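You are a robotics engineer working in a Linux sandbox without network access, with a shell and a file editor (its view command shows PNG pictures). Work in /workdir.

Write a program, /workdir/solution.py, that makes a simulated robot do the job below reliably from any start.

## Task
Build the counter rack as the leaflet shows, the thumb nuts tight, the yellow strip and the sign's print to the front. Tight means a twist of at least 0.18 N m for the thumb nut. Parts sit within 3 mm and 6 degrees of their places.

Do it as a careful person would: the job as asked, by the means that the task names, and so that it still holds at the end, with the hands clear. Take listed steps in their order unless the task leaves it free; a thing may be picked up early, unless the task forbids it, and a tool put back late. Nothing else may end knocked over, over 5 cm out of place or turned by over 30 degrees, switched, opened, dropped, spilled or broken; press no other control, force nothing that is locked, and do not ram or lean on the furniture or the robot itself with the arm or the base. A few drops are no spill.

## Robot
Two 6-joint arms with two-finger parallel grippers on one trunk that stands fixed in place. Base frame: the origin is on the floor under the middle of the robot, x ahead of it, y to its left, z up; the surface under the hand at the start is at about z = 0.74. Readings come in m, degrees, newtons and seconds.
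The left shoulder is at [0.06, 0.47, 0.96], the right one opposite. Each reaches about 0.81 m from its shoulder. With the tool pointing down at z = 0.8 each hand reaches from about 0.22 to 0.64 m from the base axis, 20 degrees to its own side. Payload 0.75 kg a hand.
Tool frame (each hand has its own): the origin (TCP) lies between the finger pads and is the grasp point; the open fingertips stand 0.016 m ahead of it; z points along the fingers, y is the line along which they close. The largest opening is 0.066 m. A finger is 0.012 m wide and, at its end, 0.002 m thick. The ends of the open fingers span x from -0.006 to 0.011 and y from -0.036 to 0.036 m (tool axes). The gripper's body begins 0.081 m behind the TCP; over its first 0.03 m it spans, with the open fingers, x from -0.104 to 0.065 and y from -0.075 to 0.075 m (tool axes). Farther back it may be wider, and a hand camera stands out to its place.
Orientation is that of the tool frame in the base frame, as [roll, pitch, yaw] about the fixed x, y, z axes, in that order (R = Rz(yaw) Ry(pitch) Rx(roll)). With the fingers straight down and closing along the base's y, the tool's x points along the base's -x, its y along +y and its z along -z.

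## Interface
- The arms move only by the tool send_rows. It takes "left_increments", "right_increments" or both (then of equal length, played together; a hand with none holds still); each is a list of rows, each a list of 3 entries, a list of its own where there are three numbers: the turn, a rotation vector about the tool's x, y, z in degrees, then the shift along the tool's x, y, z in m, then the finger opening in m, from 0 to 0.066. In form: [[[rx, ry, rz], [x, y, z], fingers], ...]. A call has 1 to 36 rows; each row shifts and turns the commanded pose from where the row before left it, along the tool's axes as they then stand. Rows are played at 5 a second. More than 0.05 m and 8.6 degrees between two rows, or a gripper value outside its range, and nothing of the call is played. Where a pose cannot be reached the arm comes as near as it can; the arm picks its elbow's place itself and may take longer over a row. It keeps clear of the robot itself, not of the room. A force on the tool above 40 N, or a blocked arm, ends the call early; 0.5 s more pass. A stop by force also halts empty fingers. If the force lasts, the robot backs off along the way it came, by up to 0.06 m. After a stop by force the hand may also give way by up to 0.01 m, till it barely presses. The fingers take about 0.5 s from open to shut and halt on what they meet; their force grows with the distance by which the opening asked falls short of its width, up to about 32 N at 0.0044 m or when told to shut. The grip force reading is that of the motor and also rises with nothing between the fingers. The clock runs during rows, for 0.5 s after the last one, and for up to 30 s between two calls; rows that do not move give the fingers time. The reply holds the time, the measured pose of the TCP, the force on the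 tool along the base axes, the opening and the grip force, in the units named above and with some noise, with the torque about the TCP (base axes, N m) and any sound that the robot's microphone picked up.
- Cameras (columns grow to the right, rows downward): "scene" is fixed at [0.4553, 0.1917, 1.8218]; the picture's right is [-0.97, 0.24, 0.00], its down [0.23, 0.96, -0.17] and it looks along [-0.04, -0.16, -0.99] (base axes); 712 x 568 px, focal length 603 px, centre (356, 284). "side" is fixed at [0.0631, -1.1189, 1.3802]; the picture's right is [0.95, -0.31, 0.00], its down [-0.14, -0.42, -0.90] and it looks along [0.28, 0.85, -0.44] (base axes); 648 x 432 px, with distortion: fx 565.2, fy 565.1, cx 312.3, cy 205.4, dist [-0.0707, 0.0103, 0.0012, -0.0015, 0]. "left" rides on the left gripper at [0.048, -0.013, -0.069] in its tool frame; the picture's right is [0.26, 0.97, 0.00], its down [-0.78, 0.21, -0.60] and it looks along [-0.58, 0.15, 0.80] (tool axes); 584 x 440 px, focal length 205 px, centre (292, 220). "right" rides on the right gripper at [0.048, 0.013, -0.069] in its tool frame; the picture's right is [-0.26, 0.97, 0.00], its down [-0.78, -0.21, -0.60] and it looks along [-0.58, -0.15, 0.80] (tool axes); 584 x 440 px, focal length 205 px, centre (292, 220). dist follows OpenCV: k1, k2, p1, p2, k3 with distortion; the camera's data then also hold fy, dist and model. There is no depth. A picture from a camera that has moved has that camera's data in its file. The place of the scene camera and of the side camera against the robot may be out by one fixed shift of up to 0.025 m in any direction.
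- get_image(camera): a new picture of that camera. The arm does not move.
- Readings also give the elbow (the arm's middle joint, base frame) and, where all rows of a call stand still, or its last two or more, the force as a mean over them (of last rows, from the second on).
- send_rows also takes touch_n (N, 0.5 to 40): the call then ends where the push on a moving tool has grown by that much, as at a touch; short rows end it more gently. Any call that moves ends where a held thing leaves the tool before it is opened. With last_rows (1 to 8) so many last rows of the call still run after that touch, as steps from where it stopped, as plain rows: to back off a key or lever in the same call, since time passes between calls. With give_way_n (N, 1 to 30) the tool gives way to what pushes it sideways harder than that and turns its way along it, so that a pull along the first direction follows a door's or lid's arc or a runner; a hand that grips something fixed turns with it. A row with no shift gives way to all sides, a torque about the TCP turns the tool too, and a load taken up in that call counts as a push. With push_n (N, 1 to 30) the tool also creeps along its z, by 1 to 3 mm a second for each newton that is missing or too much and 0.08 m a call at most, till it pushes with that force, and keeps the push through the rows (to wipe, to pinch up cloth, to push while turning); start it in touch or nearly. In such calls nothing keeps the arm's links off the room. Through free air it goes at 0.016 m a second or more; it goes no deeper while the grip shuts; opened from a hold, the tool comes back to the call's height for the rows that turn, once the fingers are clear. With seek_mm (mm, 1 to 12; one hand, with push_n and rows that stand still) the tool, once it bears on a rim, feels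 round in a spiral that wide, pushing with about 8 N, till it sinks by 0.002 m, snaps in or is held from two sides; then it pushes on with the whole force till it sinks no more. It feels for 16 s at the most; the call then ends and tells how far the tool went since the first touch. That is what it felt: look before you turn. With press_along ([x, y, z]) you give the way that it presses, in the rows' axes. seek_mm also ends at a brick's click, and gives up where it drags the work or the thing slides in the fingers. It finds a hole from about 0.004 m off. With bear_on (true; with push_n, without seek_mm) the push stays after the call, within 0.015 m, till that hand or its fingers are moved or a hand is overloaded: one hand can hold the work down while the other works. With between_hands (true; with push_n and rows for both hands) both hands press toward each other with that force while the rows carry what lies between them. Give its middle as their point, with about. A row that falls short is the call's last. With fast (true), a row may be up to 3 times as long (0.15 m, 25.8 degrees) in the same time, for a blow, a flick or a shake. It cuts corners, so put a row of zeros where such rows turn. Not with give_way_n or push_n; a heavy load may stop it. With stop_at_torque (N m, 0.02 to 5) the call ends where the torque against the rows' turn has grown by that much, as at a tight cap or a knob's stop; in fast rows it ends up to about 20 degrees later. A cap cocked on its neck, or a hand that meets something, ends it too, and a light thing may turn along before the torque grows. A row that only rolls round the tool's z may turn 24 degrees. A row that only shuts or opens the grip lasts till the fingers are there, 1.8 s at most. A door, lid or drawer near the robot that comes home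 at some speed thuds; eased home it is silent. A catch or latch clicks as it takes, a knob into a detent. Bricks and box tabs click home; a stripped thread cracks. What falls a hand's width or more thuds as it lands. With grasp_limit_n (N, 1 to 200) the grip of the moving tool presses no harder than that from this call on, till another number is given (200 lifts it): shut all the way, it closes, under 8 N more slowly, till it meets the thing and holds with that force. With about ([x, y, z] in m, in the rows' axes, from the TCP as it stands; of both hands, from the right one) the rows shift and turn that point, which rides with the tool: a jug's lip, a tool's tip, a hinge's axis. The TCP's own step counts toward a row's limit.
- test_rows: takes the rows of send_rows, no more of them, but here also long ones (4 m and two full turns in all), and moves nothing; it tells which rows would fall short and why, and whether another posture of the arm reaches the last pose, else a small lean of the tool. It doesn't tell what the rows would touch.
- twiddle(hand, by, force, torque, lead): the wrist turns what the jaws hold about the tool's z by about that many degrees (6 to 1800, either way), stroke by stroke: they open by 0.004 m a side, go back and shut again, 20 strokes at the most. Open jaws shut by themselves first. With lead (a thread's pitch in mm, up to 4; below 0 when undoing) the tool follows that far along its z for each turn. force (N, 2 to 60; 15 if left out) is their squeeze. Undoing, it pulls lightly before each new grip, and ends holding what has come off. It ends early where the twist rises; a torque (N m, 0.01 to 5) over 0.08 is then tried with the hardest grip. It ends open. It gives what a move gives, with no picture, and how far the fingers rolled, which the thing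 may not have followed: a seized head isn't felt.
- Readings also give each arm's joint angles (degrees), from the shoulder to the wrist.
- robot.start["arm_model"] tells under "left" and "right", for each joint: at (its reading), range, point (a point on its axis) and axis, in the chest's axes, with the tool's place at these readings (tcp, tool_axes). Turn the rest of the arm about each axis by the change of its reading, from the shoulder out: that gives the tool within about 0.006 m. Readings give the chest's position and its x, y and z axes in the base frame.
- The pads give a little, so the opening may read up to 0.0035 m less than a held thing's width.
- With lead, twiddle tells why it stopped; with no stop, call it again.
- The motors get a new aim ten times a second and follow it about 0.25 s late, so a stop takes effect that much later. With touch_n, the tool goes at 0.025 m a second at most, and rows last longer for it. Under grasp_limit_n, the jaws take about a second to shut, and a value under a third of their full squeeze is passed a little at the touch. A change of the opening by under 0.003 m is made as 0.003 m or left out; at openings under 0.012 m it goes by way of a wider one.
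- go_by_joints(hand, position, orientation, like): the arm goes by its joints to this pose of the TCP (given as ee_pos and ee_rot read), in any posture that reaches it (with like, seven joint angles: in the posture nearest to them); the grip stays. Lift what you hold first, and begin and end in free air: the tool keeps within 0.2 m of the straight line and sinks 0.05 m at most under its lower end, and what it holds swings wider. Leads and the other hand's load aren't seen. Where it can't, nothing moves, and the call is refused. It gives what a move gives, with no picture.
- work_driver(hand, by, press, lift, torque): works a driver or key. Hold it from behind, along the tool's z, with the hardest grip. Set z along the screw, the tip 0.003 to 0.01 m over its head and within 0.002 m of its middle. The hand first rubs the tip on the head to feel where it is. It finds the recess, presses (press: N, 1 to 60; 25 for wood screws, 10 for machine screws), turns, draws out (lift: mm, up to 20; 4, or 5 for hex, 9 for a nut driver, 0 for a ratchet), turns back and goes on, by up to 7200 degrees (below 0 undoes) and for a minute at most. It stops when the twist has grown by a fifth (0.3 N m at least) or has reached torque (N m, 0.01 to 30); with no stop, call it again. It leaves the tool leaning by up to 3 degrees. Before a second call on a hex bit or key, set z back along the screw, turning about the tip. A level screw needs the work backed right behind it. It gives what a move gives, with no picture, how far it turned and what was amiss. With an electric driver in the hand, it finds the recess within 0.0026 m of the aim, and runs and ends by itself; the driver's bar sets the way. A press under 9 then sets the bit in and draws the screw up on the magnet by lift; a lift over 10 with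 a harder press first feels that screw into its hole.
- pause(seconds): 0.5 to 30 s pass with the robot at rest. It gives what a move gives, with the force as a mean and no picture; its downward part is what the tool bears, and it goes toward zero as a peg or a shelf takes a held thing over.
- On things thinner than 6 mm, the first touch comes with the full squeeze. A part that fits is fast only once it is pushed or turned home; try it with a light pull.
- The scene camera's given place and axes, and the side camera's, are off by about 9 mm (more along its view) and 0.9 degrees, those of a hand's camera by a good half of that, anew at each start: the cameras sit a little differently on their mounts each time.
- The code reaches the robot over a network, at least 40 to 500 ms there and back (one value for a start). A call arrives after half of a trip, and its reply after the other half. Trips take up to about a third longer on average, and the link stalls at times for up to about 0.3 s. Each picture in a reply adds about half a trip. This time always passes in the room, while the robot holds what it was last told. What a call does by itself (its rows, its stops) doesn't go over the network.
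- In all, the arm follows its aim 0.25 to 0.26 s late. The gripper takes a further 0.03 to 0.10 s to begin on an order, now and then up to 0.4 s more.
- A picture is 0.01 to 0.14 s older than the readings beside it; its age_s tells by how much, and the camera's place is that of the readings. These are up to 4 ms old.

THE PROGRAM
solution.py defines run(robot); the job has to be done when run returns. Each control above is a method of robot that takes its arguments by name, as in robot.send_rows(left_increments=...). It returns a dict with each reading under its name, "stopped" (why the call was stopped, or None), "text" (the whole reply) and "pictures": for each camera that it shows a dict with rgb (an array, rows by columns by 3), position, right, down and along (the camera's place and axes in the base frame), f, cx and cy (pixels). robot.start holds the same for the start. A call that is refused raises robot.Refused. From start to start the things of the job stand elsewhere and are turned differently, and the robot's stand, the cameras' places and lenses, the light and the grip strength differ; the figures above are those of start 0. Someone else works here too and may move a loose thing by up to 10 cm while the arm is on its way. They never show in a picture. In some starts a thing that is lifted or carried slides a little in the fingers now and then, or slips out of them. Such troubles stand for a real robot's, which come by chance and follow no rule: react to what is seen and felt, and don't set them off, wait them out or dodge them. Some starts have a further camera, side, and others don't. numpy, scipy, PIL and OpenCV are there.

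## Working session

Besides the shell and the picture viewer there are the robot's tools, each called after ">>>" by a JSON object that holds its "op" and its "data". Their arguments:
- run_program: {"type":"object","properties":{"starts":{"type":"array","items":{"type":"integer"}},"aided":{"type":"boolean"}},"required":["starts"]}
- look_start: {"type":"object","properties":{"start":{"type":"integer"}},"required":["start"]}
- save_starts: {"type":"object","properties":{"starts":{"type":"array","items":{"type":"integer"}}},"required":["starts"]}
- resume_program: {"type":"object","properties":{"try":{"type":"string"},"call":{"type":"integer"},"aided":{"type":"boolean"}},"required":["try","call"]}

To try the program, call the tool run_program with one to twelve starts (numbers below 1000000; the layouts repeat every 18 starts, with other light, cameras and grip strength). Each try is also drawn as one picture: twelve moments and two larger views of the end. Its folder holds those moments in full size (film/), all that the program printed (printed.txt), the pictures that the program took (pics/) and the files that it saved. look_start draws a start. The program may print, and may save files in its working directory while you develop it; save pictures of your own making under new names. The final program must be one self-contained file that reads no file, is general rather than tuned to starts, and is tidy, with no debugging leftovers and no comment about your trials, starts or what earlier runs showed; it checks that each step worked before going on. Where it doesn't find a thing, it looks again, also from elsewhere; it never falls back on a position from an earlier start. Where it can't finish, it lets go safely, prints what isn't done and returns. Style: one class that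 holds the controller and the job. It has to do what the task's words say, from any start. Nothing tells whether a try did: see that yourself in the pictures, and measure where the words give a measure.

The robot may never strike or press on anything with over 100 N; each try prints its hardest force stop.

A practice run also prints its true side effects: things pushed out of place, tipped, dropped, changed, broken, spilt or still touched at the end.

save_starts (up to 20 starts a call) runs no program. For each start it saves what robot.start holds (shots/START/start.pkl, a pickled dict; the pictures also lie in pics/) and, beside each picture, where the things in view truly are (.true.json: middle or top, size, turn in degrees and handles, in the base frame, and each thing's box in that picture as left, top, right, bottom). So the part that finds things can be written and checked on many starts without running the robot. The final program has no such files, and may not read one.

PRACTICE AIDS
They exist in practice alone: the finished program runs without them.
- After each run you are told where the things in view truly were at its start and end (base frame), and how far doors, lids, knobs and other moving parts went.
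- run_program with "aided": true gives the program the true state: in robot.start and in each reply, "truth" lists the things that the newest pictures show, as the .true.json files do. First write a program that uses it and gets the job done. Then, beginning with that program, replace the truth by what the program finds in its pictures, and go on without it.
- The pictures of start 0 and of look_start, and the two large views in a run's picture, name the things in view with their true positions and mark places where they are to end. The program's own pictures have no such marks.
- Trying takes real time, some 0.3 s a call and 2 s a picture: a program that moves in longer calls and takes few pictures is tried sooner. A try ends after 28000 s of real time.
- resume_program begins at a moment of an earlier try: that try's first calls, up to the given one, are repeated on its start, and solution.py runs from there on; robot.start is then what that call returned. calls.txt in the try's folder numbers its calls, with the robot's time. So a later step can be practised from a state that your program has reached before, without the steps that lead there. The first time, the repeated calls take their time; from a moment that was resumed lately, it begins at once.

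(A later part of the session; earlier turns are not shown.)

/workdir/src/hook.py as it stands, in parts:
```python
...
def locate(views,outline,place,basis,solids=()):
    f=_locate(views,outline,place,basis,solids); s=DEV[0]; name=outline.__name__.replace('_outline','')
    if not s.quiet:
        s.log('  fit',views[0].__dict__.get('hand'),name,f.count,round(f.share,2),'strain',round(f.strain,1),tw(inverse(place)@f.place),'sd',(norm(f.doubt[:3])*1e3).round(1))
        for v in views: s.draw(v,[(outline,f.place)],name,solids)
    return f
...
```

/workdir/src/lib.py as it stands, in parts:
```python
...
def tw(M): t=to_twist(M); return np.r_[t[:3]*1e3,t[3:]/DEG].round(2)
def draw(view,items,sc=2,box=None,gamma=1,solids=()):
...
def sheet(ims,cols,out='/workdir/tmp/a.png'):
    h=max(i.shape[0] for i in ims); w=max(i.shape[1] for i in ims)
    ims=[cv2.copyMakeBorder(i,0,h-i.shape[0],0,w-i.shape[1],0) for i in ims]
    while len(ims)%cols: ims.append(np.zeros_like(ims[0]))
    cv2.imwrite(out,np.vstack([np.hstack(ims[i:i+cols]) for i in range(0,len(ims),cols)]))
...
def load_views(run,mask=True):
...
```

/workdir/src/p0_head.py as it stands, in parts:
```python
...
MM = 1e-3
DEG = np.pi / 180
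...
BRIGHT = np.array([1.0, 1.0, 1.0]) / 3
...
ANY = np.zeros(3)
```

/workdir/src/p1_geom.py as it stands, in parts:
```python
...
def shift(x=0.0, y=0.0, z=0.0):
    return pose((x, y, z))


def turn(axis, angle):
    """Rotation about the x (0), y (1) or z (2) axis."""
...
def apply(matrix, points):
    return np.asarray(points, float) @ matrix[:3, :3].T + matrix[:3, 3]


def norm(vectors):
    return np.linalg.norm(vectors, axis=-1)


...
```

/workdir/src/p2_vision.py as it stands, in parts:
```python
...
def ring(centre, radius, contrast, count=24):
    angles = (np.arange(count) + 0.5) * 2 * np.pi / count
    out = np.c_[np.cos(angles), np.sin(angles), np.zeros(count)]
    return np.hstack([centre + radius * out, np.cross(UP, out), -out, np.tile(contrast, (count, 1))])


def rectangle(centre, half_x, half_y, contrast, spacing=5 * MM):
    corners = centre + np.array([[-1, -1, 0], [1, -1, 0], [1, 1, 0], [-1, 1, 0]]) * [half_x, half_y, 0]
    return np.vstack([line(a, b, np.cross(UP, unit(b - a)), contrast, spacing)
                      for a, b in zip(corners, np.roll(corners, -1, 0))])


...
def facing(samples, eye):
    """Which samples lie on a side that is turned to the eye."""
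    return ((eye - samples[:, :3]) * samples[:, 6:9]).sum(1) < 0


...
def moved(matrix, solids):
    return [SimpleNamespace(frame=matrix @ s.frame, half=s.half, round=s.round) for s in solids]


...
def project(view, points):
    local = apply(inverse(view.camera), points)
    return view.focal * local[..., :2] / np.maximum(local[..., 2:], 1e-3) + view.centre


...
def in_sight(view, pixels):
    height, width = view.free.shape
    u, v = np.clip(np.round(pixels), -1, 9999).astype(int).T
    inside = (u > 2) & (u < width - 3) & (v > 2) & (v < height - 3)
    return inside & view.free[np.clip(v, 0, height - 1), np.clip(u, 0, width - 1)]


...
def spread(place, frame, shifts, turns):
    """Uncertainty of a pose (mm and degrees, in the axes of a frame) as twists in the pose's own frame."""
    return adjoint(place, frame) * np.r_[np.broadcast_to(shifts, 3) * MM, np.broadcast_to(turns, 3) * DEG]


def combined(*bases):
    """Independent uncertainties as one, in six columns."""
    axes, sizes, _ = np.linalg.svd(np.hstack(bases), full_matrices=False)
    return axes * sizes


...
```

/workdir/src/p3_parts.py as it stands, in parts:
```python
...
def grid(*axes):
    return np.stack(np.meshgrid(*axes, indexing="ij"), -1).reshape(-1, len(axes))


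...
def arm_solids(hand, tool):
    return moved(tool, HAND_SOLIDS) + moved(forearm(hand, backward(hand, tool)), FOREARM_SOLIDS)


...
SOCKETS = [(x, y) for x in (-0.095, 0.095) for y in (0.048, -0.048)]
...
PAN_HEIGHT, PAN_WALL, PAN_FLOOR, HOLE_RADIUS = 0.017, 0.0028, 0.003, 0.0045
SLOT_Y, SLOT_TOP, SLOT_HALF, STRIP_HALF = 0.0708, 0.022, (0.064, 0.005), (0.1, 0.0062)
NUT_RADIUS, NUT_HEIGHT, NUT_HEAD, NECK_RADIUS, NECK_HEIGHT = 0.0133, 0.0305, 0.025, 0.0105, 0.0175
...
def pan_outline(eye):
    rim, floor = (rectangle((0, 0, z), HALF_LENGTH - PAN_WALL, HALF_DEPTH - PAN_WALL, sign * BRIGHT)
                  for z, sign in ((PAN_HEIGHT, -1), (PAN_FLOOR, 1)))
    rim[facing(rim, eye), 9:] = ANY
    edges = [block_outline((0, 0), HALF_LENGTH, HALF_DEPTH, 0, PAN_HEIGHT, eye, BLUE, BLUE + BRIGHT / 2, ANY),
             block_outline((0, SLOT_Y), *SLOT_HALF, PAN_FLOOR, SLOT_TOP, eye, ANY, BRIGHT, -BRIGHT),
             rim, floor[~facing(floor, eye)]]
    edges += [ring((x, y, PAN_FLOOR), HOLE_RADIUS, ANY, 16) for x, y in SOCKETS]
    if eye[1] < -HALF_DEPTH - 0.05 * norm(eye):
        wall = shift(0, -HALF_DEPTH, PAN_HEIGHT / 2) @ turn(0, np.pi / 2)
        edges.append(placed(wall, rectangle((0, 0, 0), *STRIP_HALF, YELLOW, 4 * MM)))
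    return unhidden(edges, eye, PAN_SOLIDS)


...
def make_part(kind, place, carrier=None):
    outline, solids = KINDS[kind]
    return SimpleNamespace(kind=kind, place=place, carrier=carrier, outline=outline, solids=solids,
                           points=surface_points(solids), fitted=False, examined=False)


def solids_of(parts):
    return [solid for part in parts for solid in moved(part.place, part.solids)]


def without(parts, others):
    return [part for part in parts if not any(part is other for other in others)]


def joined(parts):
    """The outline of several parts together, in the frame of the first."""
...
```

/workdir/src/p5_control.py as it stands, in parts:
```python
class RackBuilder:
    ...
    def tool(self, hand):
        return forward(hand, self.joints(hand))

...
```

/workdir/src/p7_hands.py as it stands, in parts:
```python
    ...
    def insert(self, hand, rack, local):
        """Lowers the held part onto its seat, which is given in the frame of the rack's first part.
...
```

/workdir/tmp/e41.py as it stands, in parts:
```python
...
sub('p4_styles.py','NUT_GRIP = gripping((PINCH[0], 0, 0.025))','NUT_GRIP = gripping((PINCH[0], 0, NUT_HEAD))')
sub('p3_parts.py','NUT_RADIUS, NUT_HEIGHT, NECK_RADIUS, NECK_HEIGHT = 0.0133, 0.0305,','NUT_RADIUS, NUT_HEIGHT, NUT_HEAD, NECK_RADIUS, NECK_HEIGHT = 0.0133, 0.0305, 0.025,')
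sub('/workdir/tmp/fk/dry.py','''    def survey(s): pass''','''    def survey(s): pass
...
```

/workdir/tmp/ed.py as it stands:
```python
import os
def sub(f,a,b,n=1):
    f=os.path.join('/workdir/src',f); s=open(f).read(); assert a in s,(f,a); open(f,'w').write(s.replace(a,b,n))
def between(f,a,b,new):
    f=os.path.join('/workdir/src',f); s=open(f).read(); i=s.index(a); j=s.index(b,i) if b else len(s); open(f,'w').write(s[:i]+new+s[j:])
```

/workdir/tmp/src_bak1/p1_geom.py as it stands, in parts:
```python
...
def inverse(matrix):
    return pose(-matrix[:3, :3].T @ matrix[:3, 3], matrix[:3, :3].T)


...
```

View /workdir/tmp/a.png

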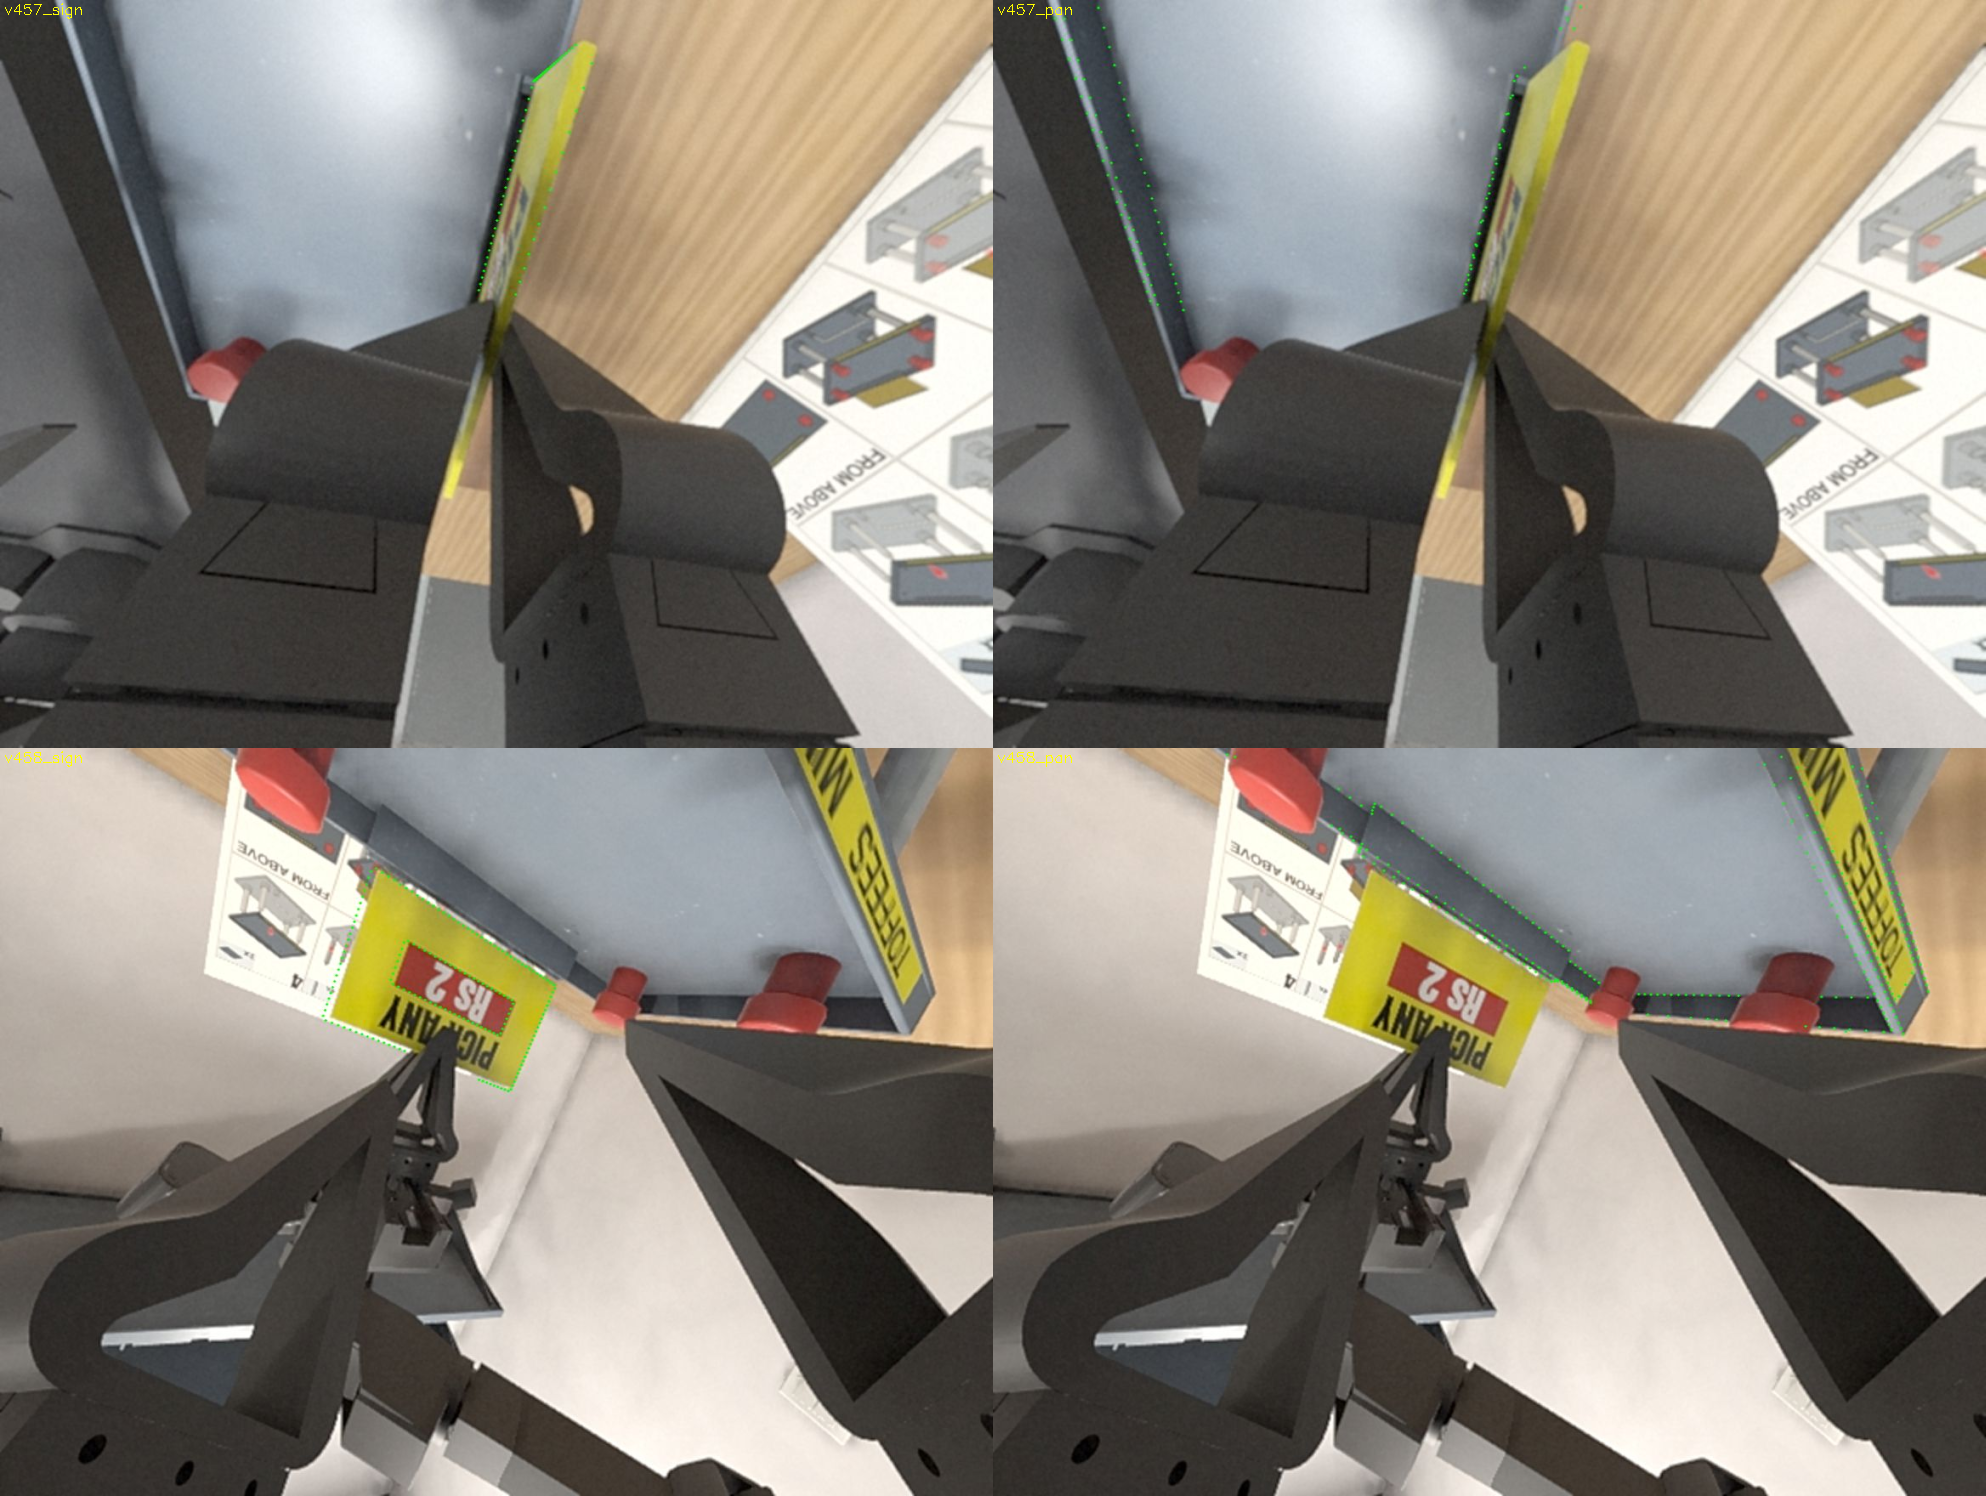

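```bash
cd /workdir/tmp; cat > t22.py <<'E'
import sys; sys.path.insert(0,'/workdir/src')
from lib import *
V=[v for v in load_views('028_start14') if v.n>443]
def tr(v):
    T={t['name']:t for t in v.truth}; 
    if 'price sign' not in T or 'top pan' not in T: return None
    B=T['top pan']; M=shift(*B['centre'][:2],0.881)@turn(2,B['yaw']*DEG); return (apply(inverse(M),T['price sign']['centre'])*1e3).round(1)
for v in V:
    if v.hand!='right' or not v.hold['left']: continue
    P=[make_part(k,p) for k,p in v.parts]; pan=[p for p in P if p.kind=='pan'][0]; sign=[p for p in P if p.kind=='sign'][0]
    so=arm_solids('left',v.tools['left'])+solids_of([p for p in P if p.kind in('nut','sign')])
    if v.n==444: ref=pan.place
    f=locate([v],pan_outline,ref,combined(spread(ref,ref,(4,4,1.5),(.2,.2,1.5)),spread(ref,v.camera,5,1.2)) if v.n==444 else spread(ref,ref,1,.3),so); ref=f.place
    if v.n==444: continue
    g=ref@inverse(pan.place)@sign.place; out=[]
    so=moved(ref@inverse(pan.place),arm_solids('left',v.tools['left'])+solids_of(without(P,[sign])))
    for sc in (1,4):
        h=locate([v],sign_outline,g,sc*spread(g,g,(.8,.6,1.2),.6),so); c=apply(inverse(ref)@h.place,(0,0,.0375))*1e3
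        out.append((h.count,round(h.share,2),round(h.strain,1),c.round(1).tolist(),tw(inverse(ref)@h.place)[3].round(1)))
    print(v.n,f.count,out,tr(v))
E
python3 t22.py | sed 's/np.float64//g'
```

```text
447 226 [(31, 0.18, (0.7), [0.9, 64.1, 90.0], (0.6)), (144, 0.87, (2.8), [-2.8, 68.1, 98.6], (0.5))] [-1.8 68.  97. ]
453 219 [(56, 0.32, (4.0), [0.3, 71.3, 68.4], (0.4)), (144, 0.83, (2.4), [-3.2, 74.7, 70.8], (-0.9))] [-2.7 75.1 69. ]
458 192 [(114, 0.66, (1.7), [-0.5, 70.9, 64.7], (-0.9)), (143, 0.83, (2.2), [-4.4, 74.6, 63.9], (-2.7))] [-3.7 75.1 62. ]
461 180 [(102, 0.59, (2.1), [-1.1, 70.5, 61.6], (-0.9)), (125, 0.74, (2.1), [-4.2, 72.2, 61.4], (-2.3))] [-3.7 75.1 59. ]
464 190 [(118, 0.68, (2.0), [-0.3, 69.9, 73.9], (-1.0)), (142, 0.82, (2.4), [-4.1, 73.4, 73.3], (-1.8))] [-2.7 74.1 72. ]
470 207 [(112, 0.64, (2.1), [1.3, 71.3, 65.0], (0.0)), (141, 0.82, (1.9), [-2.1, 74.7, 64.4], (-2.1))] [-1.7 75.  63. ]
473 188 [(117, 0.67, (2.4), [2.0, 70.9, 61.5], (0.3)), (134, 0.83, (2.0), [-1.4, 74.4, 60.9], (-2.0))] [-0.7 75.  59. ]
476 183 [(109, 0.63, (1.7), [2.6, 69.1, 72.2], (-0.0)), (141, 0.82, (2.4), [-1.6, 73.4, 71.6], (-1.5))] [-0.7 74.  70. ]
480 187 [(114, 0.66, (2.8), [-2.4, 72.2, 65.1], (0.1)), (145, 0.84, (2.1), [-5.9, 75.7, 64.5], (-1.9))] [-4.7 76.1 63. ]
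483 177 [(113, 0.65, (1.5), [-0.8, 71.2, 64.7], (-0.2)), (142, 0.82, (2.2), [-4.7, 74.8, 64.0], (-2.1))] [-3.7 74.1 63. ]
487 170 [(114, 0.66, (1.0), [-1.7, 69.9, 63.5], (-0.3)), (145, 0.84, (1.7), [-1.7, 73.4, 62.9], (-2.2))] [-0.7 73.  61. ]
491 178 [(115, 0.66, (1.9), [-1.8, 69.9, 65.4], (0.2)), (143, 0.83, (2.1), [-1.9, 74.2, 64.6], (-1.7))] [-1.7 74.  63. ]
494 177 [(103, 0.59, (2.3), [-1.2, 69.7, 61.4], (1.4)), (133, 0.84, (2.1), [-1.1, 74.0, 60.8], (-1.4))] [-0.7 75.  59. ]
497 203 [(112, 0.64, (1.9), [-1.4, 69.9, 73.2], (1.3)), (142, 0.82, (2.0), [-1.5, 73.7, 72.6], (-0.5))] [-0.7 74.  71. ]
502 193 [(104, 0.6, (1.0), [0.6, 72.0, 65.5], (-0.2)), (141, 0.82, (1.7), [0.6, 75.8, 64.8], (-2.7))] [ 1.3 76.  63. ]
505 187 [(106, 0.61, (0.7), [1.2, 71.9, 61.3], (-0.2)), (134, 0.82, (1.8), [1.2, 75.6, 60.8], (-3.5))] [ 2.3 75.  59. ]
508 198 [(108, 0.62, (1.1), [0.6, 72.5, 70.5], (-0.5)), (142, 0.82, (1.7), [0.6, 75.3, 70.1], (-2.0))] [ 1.3 76.  69. ]
512 174 [(113, 0.65, (1.4), [-0.8, 68.1, 64.1], (-0.5)), (144, 0.83, (1.7), [-1.0, 71.4, 63.5], (-2.4))] [ 0.3 72.  62. ]
517 179 [(146, 0.84, (5.0), [-0.4, 69.3, 63.4], (-0.2)), (145, 0.84, (1.3), [-0.3, 69.7, 63.3], (-0.3))] [ 0.2 69.  62. ]
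520 177 [(74, 0.54, (3.4), [1.3, 67.6, 59.2], (1.2)), (103, 0.78, (1.8), [1.2, 71.0, 58.7], (0.8))] [ 2.2 68.  58. ]
523 184 [(112, 0.66, (5.7), [0.5, 66.8, 81.7], (0.5)), (143, 0.85, (2.3), [-0.1, 69.3, 81.3], (0.8))] [ 1.2 69.  80. ]
530 189 [(107, 0.61, (1.4), [-0.8, 71.4, 63.7], (1.1)), (139, 0.8, (1.7), [-0.9, 75.1, 63.1], (-1.2))] [ 0.3 75.  62. ]
533 186 [(110, 0.63, (1.9), [-0.2, 70.9, 61.3], (1.2)), (130, 0.83, (1.8), [-0.2, 75.2, 60.7], (-1.3))] [ 0.3 75.  59. ]
536 193 [(116, 0.69, (2.2), [-1.7, 71.4, 82.1], (1.9)), (145, 0.87, (1.9), [-1.8, 75.3, 81.7], (-0.1))] [-0.7 75.  80. ]
539 175 [(98, 0.56, (1.7), [1.0, 68.4, 63.2], (-0.7)), (120, 0.69, (2.3), [1.2, 68.5, 63.1], (-1.6))] [ 2.3 72.  61. ]
543 167 [(70, 0.58, (1.1), [0.4, 69.6, 42.5], (-0.8)), (94, 0.78, (1.8), [0.3, 74.0, 41.4], (-3.1))] [ 1.3 72.  40. ]
```

```bash
cd /workdir/tmp; cat > t23.py <<'E'
import sys; sys.path.insert(0,'/workdir/src')
from lib import *
V=[v for v in load_views('028_start14') if v.n>443]
ref=None; ims=[]
for v in V:
    if v.hand!='left' or not v.hold['left']: continue
    P=[make_part(k,p) for k,p in v.parts]; pan=[p for p in P if p.kind=='pan'][0]; sign=[p for p in P if p.kind=='sign'][0]
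    sign.place=v.tool@v.hold['left'][1]
    if ref is None: ref=pan.place
    nuts=[p for p in P if p.kind=='nut']
    for p in nuts: p.place=ref@inverse(pan.place)@p.place
    pan.place=ref; out=[]
    for parts in ([pan],[pan]+nuts):
      so=solids_of(without([sign]+nuts,parts))
      for sc in (1,4):
        f=locate([v],joined(parts),ref,combined(spread(ref,ref,(sc,sc,1.5),(.2,.2,sc/4)),spread(ref,v.camera,1.5,.3)),so)
        out.append((f.count,round(f.share,2),tw(inverse(ref)@f.place)[:3].round(1).tolist()))
    if v.n in(446,457): ims.append(draw(v,[(joined(parts),f.place)],sc=2,gamma=.7,solids=so,box=(0,0,400,260)))
    print(v.n,out)
    if v.n>490: break
sheet(ims,2)
E
python3 t23.py | sed 's/np.float64//g'
```

```text
446 [(88, 0.67, [-0.1, 1.8, -1.0]), (75, 0.8, [9.0, 4.6, 2.9]), (105, 0.67, [3.2, 1.8, -1.0]), (106, 0.68, [3.1, 1.8, -1.0])]
452 [(56, 0.49, [3.0, 2.2, 0.1]), (64, 0.59, [0.2, 5.6, 3.6]), (55, 0.47, [0.2, 2.2, 0.2]), (58, 0.56, [0.4, 7.6, 5.8])]
457 [(47, 0.43, [-0.2, 3.1, 0.8]), (47, 0.45, [7.4, 3.0, 0.8]), (48, 0.52, [0.6, 3.1, 0.9]), (47, 0.45, [7.5, 3.0, 0.8])]
460 [(50, 0.46, [2.9, 2.9, 0.7]), (47, 0.44, [7.3, 2.8, 0.5]), (47, 0.44, [0.3, 2.7, 0.4]), (48, 0.47, [4.5, 2.9, 0.6])]
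463 [(61, 0.51, [-0.4, 2.4, 0.3]), (64, 0.57, [0.7, 5.0, 2.8]), (63, 0.53, [1.8, 2.7, 0.7]), (61, 0.52, [2.9, 2.7, 0.5])]
469 [(49, 0.43, [-0.1, 2.1, 0.1]), (48, 0.45, [4.3, 2.6, 0.6]), (50, 0.43, [-0.2, 2.0, 0.0]), (49, 0.45, [0.5, 2.4, 0.3])]
472 [(47, 0.44, [3.0, 2.3, 0.2]), (62, 0.58, [0.3, 5.3, 3.0]), (44, 0.4, [0.0, 2.0, -0.2]), (63, 0.61, [-0.6, 5.1, 2.8])]
475 [(53, 0.46, [0.3, 2.3, -0.1]), (65, 0.59, [0.0, 5.6, 3.3]), (60, 0.49, [2.3, 2.4, 0.2]), (68, 0.59, [0.5, 5.7, 3.4])]
479 [(50, 0.46, [0.0, 2.7, 0.4]), (51, 0.47, [7.1, 2.6, 0.3]), (50, 0.46, [0.0, 2.7, 0.4]), (52, 0.46, [1.4, 2.5, 0.1])]
482 [(48, 0.44, [0.1, 2.2, -0.2]), (52, 0.47, [7.1, 2.2, -0.2]), (52, 0.47, [-0.2, 2.4, 0.1]), (49, 0.42, [-0.7, 2.0, -0.5])]
486 [(50, 0.45, [2.8, 2.0, 0.2]), (51, 0.46, [2.6, 2.4, 0.5]), (47, 0.43, [0.4, 2.2, 0.4]), (61, 0.58, [-0.8, 4.9, 3.0])]
490 [(51, 0.47, [3.3, 2.0, -0.3]), (62, 0.57, [-0.2, 5.2, 2.9]), (49, 0.43, [0.1, 2.6, 0.3]), (63, 0.58, [-0.7, 5.2, 2.8])]
493 [(46, 0.41, [3.2, 1.8, -0.5]), (57, 0.55, [-0.4, 5.7, 3.2]), (44, 0.4, [0.0, 2.3, 0.1]), (57, 0.55, [-0.4, 5.7, 3.2])]
```

View /workdir/tmp/a.png

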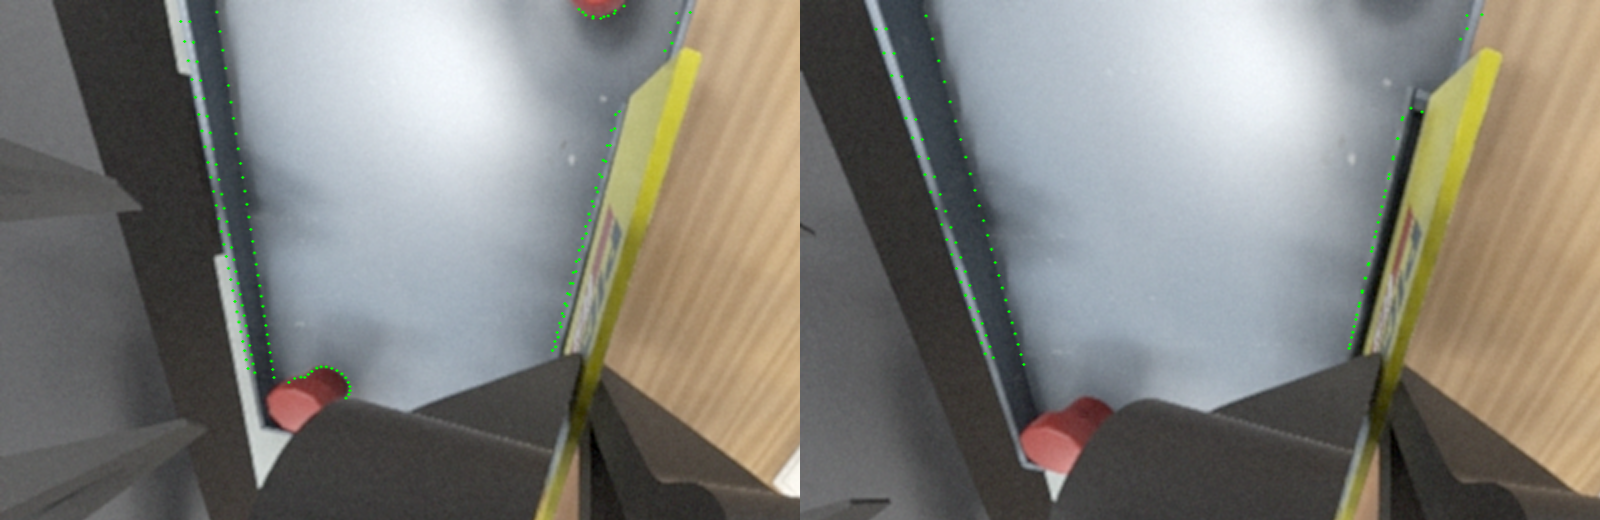

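```bash
cd /workdir/tmp; cat > t24.py <<'E'
import sys; sys.path.insert(0,'/workdir/src')
from lib import *
import lib
obs=[];poses={};ims=[]
for run in ('028_start14',):
  for v in load_views(run):
    pan=[p for k,p in v.parts if k=='pan'][0]; eye=apply(inverse(pan),v.camera[:3,3])
    u=project(v,apply(pan,[(x,SLOT_Y,SLOT_TOP) for x in np.linspace(-.06,.06,7)]))
    if v.n<430 and in_sight(v,u).sum()>=6 and abs(eye[1]-SLOT_Y)<0.9*eye[2] and eye[2]<0.22:
        f=locate([v],pan_outline,pan,combined(spread(pan,pan,(3,3,1.5),(.2,.2,1)),spread(pan,v.camera,1.5,.3)))
        if f.count>200:
            # rectified crop on the slot's top
            g=grid(np.arange(.058,.084,.0002),np.arange(-.07,.07,.0002)); P=np.c_[g[:,1],g[:,0],np.full(len(g),SLOT_TOP)]
            px=project(v,apply(f.place,P)).reshape(130,-1,2).astype(np.float32)
            im=cv2.remap(v.rgb[...,::-1].copy(),px[...,0],px[...,1],cv2.INTER_CUBIC); im=(255*(im/255.)**.7).astype(np.uint8)
            for y in(.0658,.0708,.0758): im[int((y-.058)/.0002),::14]=(0,255,0)
            cv2.putText(im,'%d %s'%(v.n,(eye*1e3).round()),(4,12),0,.4,(0,255,255)); ims.append(im)
print(len(ims)); sheet(ims[:12],2)
E
python3 t24.py
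```

```text
9
```

View /workdir/tmp/a.png

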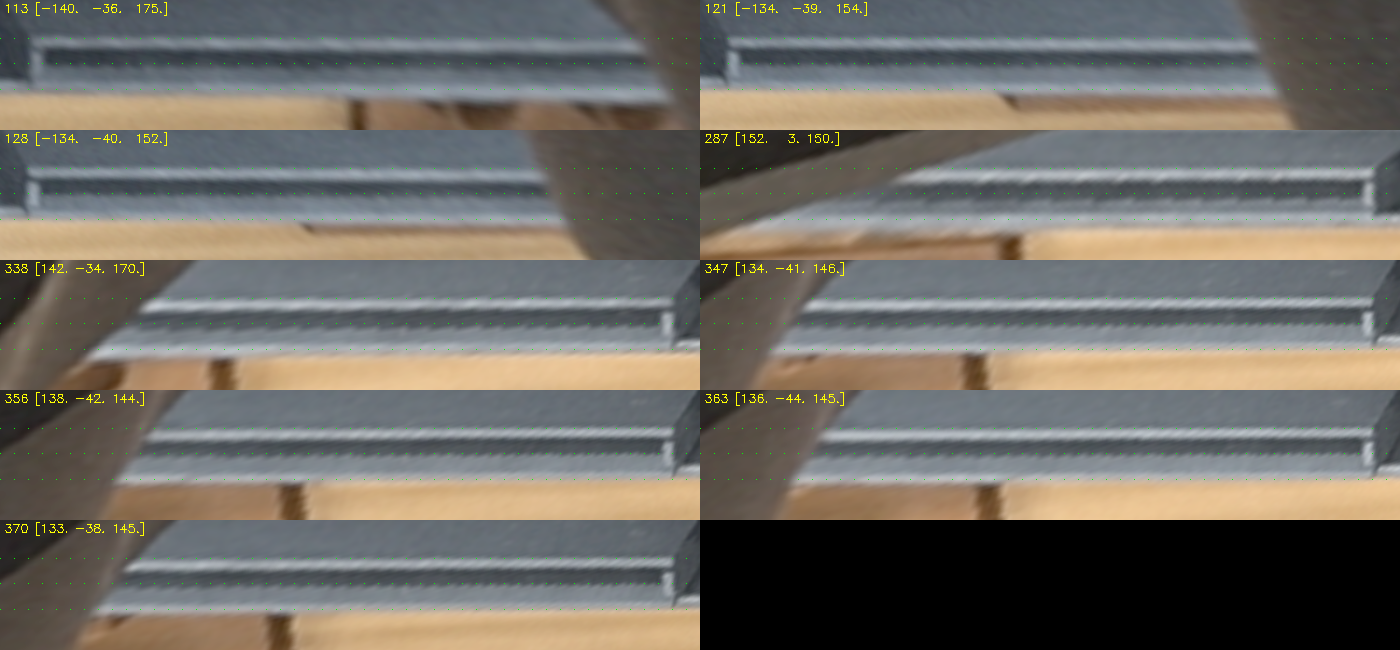

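```bash
cd /workdir/tmp; cat > e42.py <<'E'
from ed import *
sub('p3_parts.py','''    edges += [ring((x, y, PAN_FLOOR), HOLE_RADIUS, ANY, 16) for x, y in SOCKETS]
''','''    edges += [ring((x, y, PAN_FLOOR), HOLE_RADIUS, ANY, 16) for x, y in SOCKETS]
    if 0.6 * norm(eye) < eye[2] < 0.3:
        groove = rectangle((0, SLOT_Y, SLOT_TOP), *GROOVE_HALF, -BRIGHT, 4 * MM)
        edges.append(groove[facing(groove, eye) | (abs(eye[1] - SLOT_Y) < 0.2 * eye[2])])
''')
sub('p3_parts.py','''SLOT_Y, SLOT_TOP, SLOT_HALF, STRIP_HALF = 0.0708, 0.022, (0.064, 0.005), (0.1, 0.0062)''','''SLOT_Y, SLOT_TOP, SLOT_HALF, GROOVE_HALF, STRIP_HALF = 0.0708, 0.022, (0.064, 0.005), (0.0615, 0.0028), (0.1, 0.0062)''')
E
python3 e42.py; python3 t23.py | sed 's/np.float64//g'
```

```text
446 [(88, 0.67, [-0.1, 1.8, -1.0]), (73, 0.45, [0.5, 0.2, -3.2]), (105, 0.67, [3.2, 1.8, -1.0]), (107, 0.68, [3.2, 1.8, -1.0])]
452 [(72, 0.53, [0.7, 2.4, 0.4]), (75, 0.55, [5.0, 2.4, 0.3]), (72, 0.53, [0.2, 2.4, 0.4]), (74, 0.53, [-0.0, 2.4, 0.3])]
457 [(69, 0.61, [2.9, 2.5, 0.4]), (71, 0.63, [4.9, 2.5, 0.3]), (69, 0.61, [2.9, 2.5, 0.4]), (67, 0.59, [3.4, 2.5, 0.2])]
460 [(66, 0.51, [2.6, 2.6, 0.4]), (69, 0.53, [4.7, 2.5, 0.3]), (66, 0.51, [2.6, 2.6, 0.3]), (67, 0.52, [3.1, 2.6, 0.3])]
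463 [(77, 0.55, [0.5, 2.5, 0.3]), (78, 0.57, [2.6, 2.5, 0.3]), (78, 0.53, [0.6, 2.5, 0.3]), (82, 0.59, [2.9, 2.6, 0.4])]
469 [(70, 0.53, [5.3, 2.3, 0.3]), (70, 0.53, [5.5, 2.2, 0.2]), (69, 0.5, [0.2, 2.3, 0.3]), (69, 0.5, [-0.2, 2.2, 0.2])]
472 [(69, 0.51, [2.6, 2.4, 0.3]), (66, 0.51, [3.1, 2.4, 0.2]), (65, 0.49, [-0.5, 2.4, 0.2]), (66, 0.51, [5.1, 2.2, 0.1])]
475 [(77, 0.56, [2.1, 2.6, 0.4]), (73, 0.54, [5.6, 2.6, 0.2]), (78, 0.53, [1.6, 2.6, 0.4]), (84, 0.58, [2.5, 2.6, 0.3])]
479 [(70, 0.52, [2.8, 2.5, 0.1]), (70, 0.54, [5.2, 2.4, -0.0]), (68, 0.52, [-0.4, 2.5, 0.2]), (68, 0.52, [-0.5, 2.5, 0.0])]
482 [(71, 0.53, [3.0, 2.4, -0.1]), (72, 0.53, [3.0, 2.3, -0.2]), (68, 0.52, [0.5, 2.4, -0.0]), (72, 0.53, [2.9, 2.3, -0.2])]
486 [(70, 0.53, [3.2, 2.2, 0.4]), (70, 0.53, [3.1, 2.1, 0.3]), (69, 0.51, [-0.7, 2.2, 0.4]), (69, 0.52, [0.4, 2.1, 0.3])]
490 [(69, 0.53, [2.7, 2.4, 0.1]), (69, 0.53, [2.6, 2.3, -0.1]), (66, 0.46, [-0.1, 2.3, 0.1]), (69, 0.53, [2.6, 2.3, -0.1])]
493 [(64, 0.49, [3.5, 2.5, 0.3]), (63, 0.48, [3.4, 2.5, 0.2]), (66, 0.49, [-0.8, 2.6, 0.3]), (68, 0.52, [2.7, 2.5, 0.2])]
```

```bash
cd /workdir/src; wc -l *.py; cat mk.sh; cat p0_head.py p1_geom.py
```

```text
     2 an1.py
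    41 f1.py
    30 fake.py
   138 hook.py
    88 lib.py
    43 p0_head.py
   122 p1_geom.py
   246 p2_vision.py
   274 p3_parts.py
   161 p3b_survey.py
    64 p4_styles.py
   390 p5_control.py
   174 p6_survey.py
   236 p7_hands.py
   388 p8_job.py
     4 p9_tail.py
    34 x1.py
    29 x2.py
    34 x3.py
    29 x4.py
    31 x5.py
    26 x6.py
    22 x7.py
    20 x8.py
    16 x9.py
     1 xa.py
     3 xb.py
    25 xc.py
  2671 total
#!/bin/bash
# mk.sh experiment.py : builds a development solution.py
cd /workdir/src; cat p[0-8]*_*.py hook.py $1 > ../solution.py; python3 -m py_compile ../solution.py && echo built
"""Builds the counter rack: guard, posts, top pan, thumb nuts and sign, in the leaflet's order.

Poses are 4x4 matrices, lengths metres and angles radians. A part's own frame has x along its
length, y towards its rear and z up, with the origin in the middle of its underside.
"""
from functools import partial
from itertools import dropwhile, product, takewhile
from types import SimpleNamespace

import cv2
import numpy as np
from numpy.linalg import inv as inverse
from scipy.optimize import least_squares
from scipy.spatial.transform import Rotation

MM = 1e-3
DEG = np.pi / 180
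UP = np.array([0.0, 0.0, 1.0])
TABLE = 0.74

# The arms.
HANDS = ("left", "right")
OTHER = {"left": "right", "right": "left"}
SIDE = {"left": 1, "right": -1}
SHOULDER = {hand: np.array([0.06, 0.47 * SIDE[hand], 0.96]) for hand in HANDS}
UPPER_ARM = np.array([0.05955, 0.0, 0.3])
FOREARM = 0.3
HAND_LENGTH = 0.1997
REACH = 0.592
JOINT_LOW = np.array([-170, -100, 13, -168, 10, -168]) * DEG
JOINT_HIGH = np.array([170, 68, 165, 168, 120, 168]) * DEG
STIFFNESS = np.array([43.0, 106.0, 140.0, 10.0, 37.0, 10.0])
OPEN = 0.066
LENS = np.array([0.048, 0.0, -0.069])
PINCH = np.array([0.003, 0.0, 0.008])

# Colour contrasts, as weights on the logarithms of red, green and blue.
BRIGHT = np.array([1.0, 1.0, 1.0]) / 3
BLUE = np.array([-1.0, 0.0, 1.0])
RED = np.array([1.0, -1.0, 0.0])
YELLOW = np.array([0.0, 1.0, -1.0])
ANY = np.zeros(3)


def pose(position=(0, 0, 0), rotation=None):
    matrix = np.eye(4)
    matrix[:3, 3] = position
    if rotation is not None:
        matrix[:3, :3] = rotation
    return matrix


def shift(x=0.0, y=0.0, z=0.0):
    return pose((x, y, z))


def turn(axis, angle):
    """Rotation about the x (0), y (1) or z (2) axis."""
    matrix = np.eye(4)
    i, j = (axis + 1) % 3, (axis + 2) % 3
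    matrix[i, i] = matrix[j, j] = np.cos(angle)
    matrix[j, i], matrix[i, j] = np.sin(angle), -np.sin(angle)
    return matrix


def from_twist(twist):
    return pose(twist[:3], Rotation.from_rotvec(twist[3:]).as_matrix())


def to_twist(matrix):
    return np.r_[matrix[:3, 3], Rotation.from_matrix(matrix[:3, :3]).as_rotvec()]


def apply(matrix, points):
    return np.asarray(points, float) @ matrix[:3, :3].T + matrix[:3, 3]


def norm(vectors):
    return np.linalg.norm(vectors, axis=-1)


def unit(vectors):
    return vectors / (norm(vectors)[..., None] + 1e-12)


def wrap(angle, period=2 * np.pi):
    return (angle + period / 2) % period - period / 2


def heading(vector):
    return np.arctan2(vector[1], vector[0])


def angle_between(a, b):
    return np.arccos(np.clip(unit(a) @ unit(b), -1, 1))


def level(matrix, height=None):
    """The upright pose with the same place and heading."""
    x, y, z = matrix[:3, 3]
    return shift(x, y, z if height is None else height) @ turn(2, heading(matrix[:3, 0]))


def blend(a, b, share):
    return a @ from_twist(share * to_twist(inverse(a) @ b))


def forearm(hand, q):
    """The frame at the elbow whose x axis runs to the wrist."""
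    return pose(SHOULDER[hand]) @ turn(2, q[0]) @ turn(1, q[1]) @ pose(UPPER_ARM) @ turn(1, q[2] - np.pi / 2)


def forward(hand, q):
    """Tool pose for six joint angles."""
    wrist = turn(0, q[3]) @ turn(1, q[4]) @ turn(0, q[5]) @ turn(1, np.pi / 2)
    return forearm(hand, q) @ shift(FOREARM) @ wrist @ shift(z=HAND_LENGTH)


def to_wrist(hand, tool):
    """Vector from the shoulder to the wrist."""
    return tool[:3, 3] - HAND_LENGTH * tool[:3, 2] - SHOULDER[hand]


def backward(hand, tool):
    """Joint angles for a tool pose, with the elbow up and the wrist bent downwards."""
    wrist, upper = to_wrist(hand, tool), norm(UPPER_ARM)
    crank = np.arctan2(UPPER_ARM[0], UPPER_ARM[2])
    bend = np.arccos(np.clip((wrist @ wrist - upper ** 2 - FOREARM ** 2) / (2 * upper * FOREARM), -1, 1))
    waist, elbow = heading(wrist), bend + crank
    shoulder = (np.arctan2(norm(wrist[:2]), wrist[2]) - crank
                - np.arctan2(FOREARM * np.sin(bend), upper + FOREARM * np.cos(bend)))
    rest = inverse(turn(2, waist) @ turn(1, shoulder + elbow - np.pi / 2)) @ tool @ turn(1, -np.pi / 2)
    return np.array([waist, shoulder, elbow, np.arctan2(rest[1, 0], -rest[2, 0]),
                     np.arccos(np.clip(rest[0, 0], -1, 1)), np.arctan2(rest[0, 1], rest[0, 2])])


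def reachable(hand, tool, reach=REACH):
    q = backward(hand, tool)
    return norm(to_wrist(hand, tool)) <= reach and (q > JOINT_LOW).all() and (q < JOINT_HIGH).all()


def jacobian(hand, q, point):
    """Motion of a point that rides with the tool, and the tool's turning, per joint angle."""
    tool = forward(hand, q)
    columns = []
    for step in np.eye(6) * 1e-6:
        moved = forward(hand, q + step) @ inverse(tool)
        columns.append(np.r_[apply(moved, point) - point, to_twist(moved)[3:]] / 1e-6)
    return np.array(columns).T


def lag(q, way):
    """How far each joint's aim has to lead for the joint to move forwards (1) or backwards (-1)."""
    lean = q[1] / DEG
    ahead = np.array([0.16, -0.007 * lean, 0.25, 0.22, 0.3, 0.18])
    behind = np.array([-0.19, -1.85 - 0.027 * lean, -0.85, -0.12, -0.38, -0.18])
    return ((ahead + behind) / 2 + way * (ahead - behind) / 2) * DEG


def pointing(hand, position, yaw, tilt=0.0):
    """Tool pose with the fingers down, its x at this heading, then tilted away from the shoulder."""
    outward = heading(np.asarray(position) - SHOULDER[hand])
    lean = turn(2, outward) @ turn(1, -tilt) @ turn(2, -outward)
    return pose(position) @ lean @ turn(2, yaw) @ turn(0, np.pi)
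```

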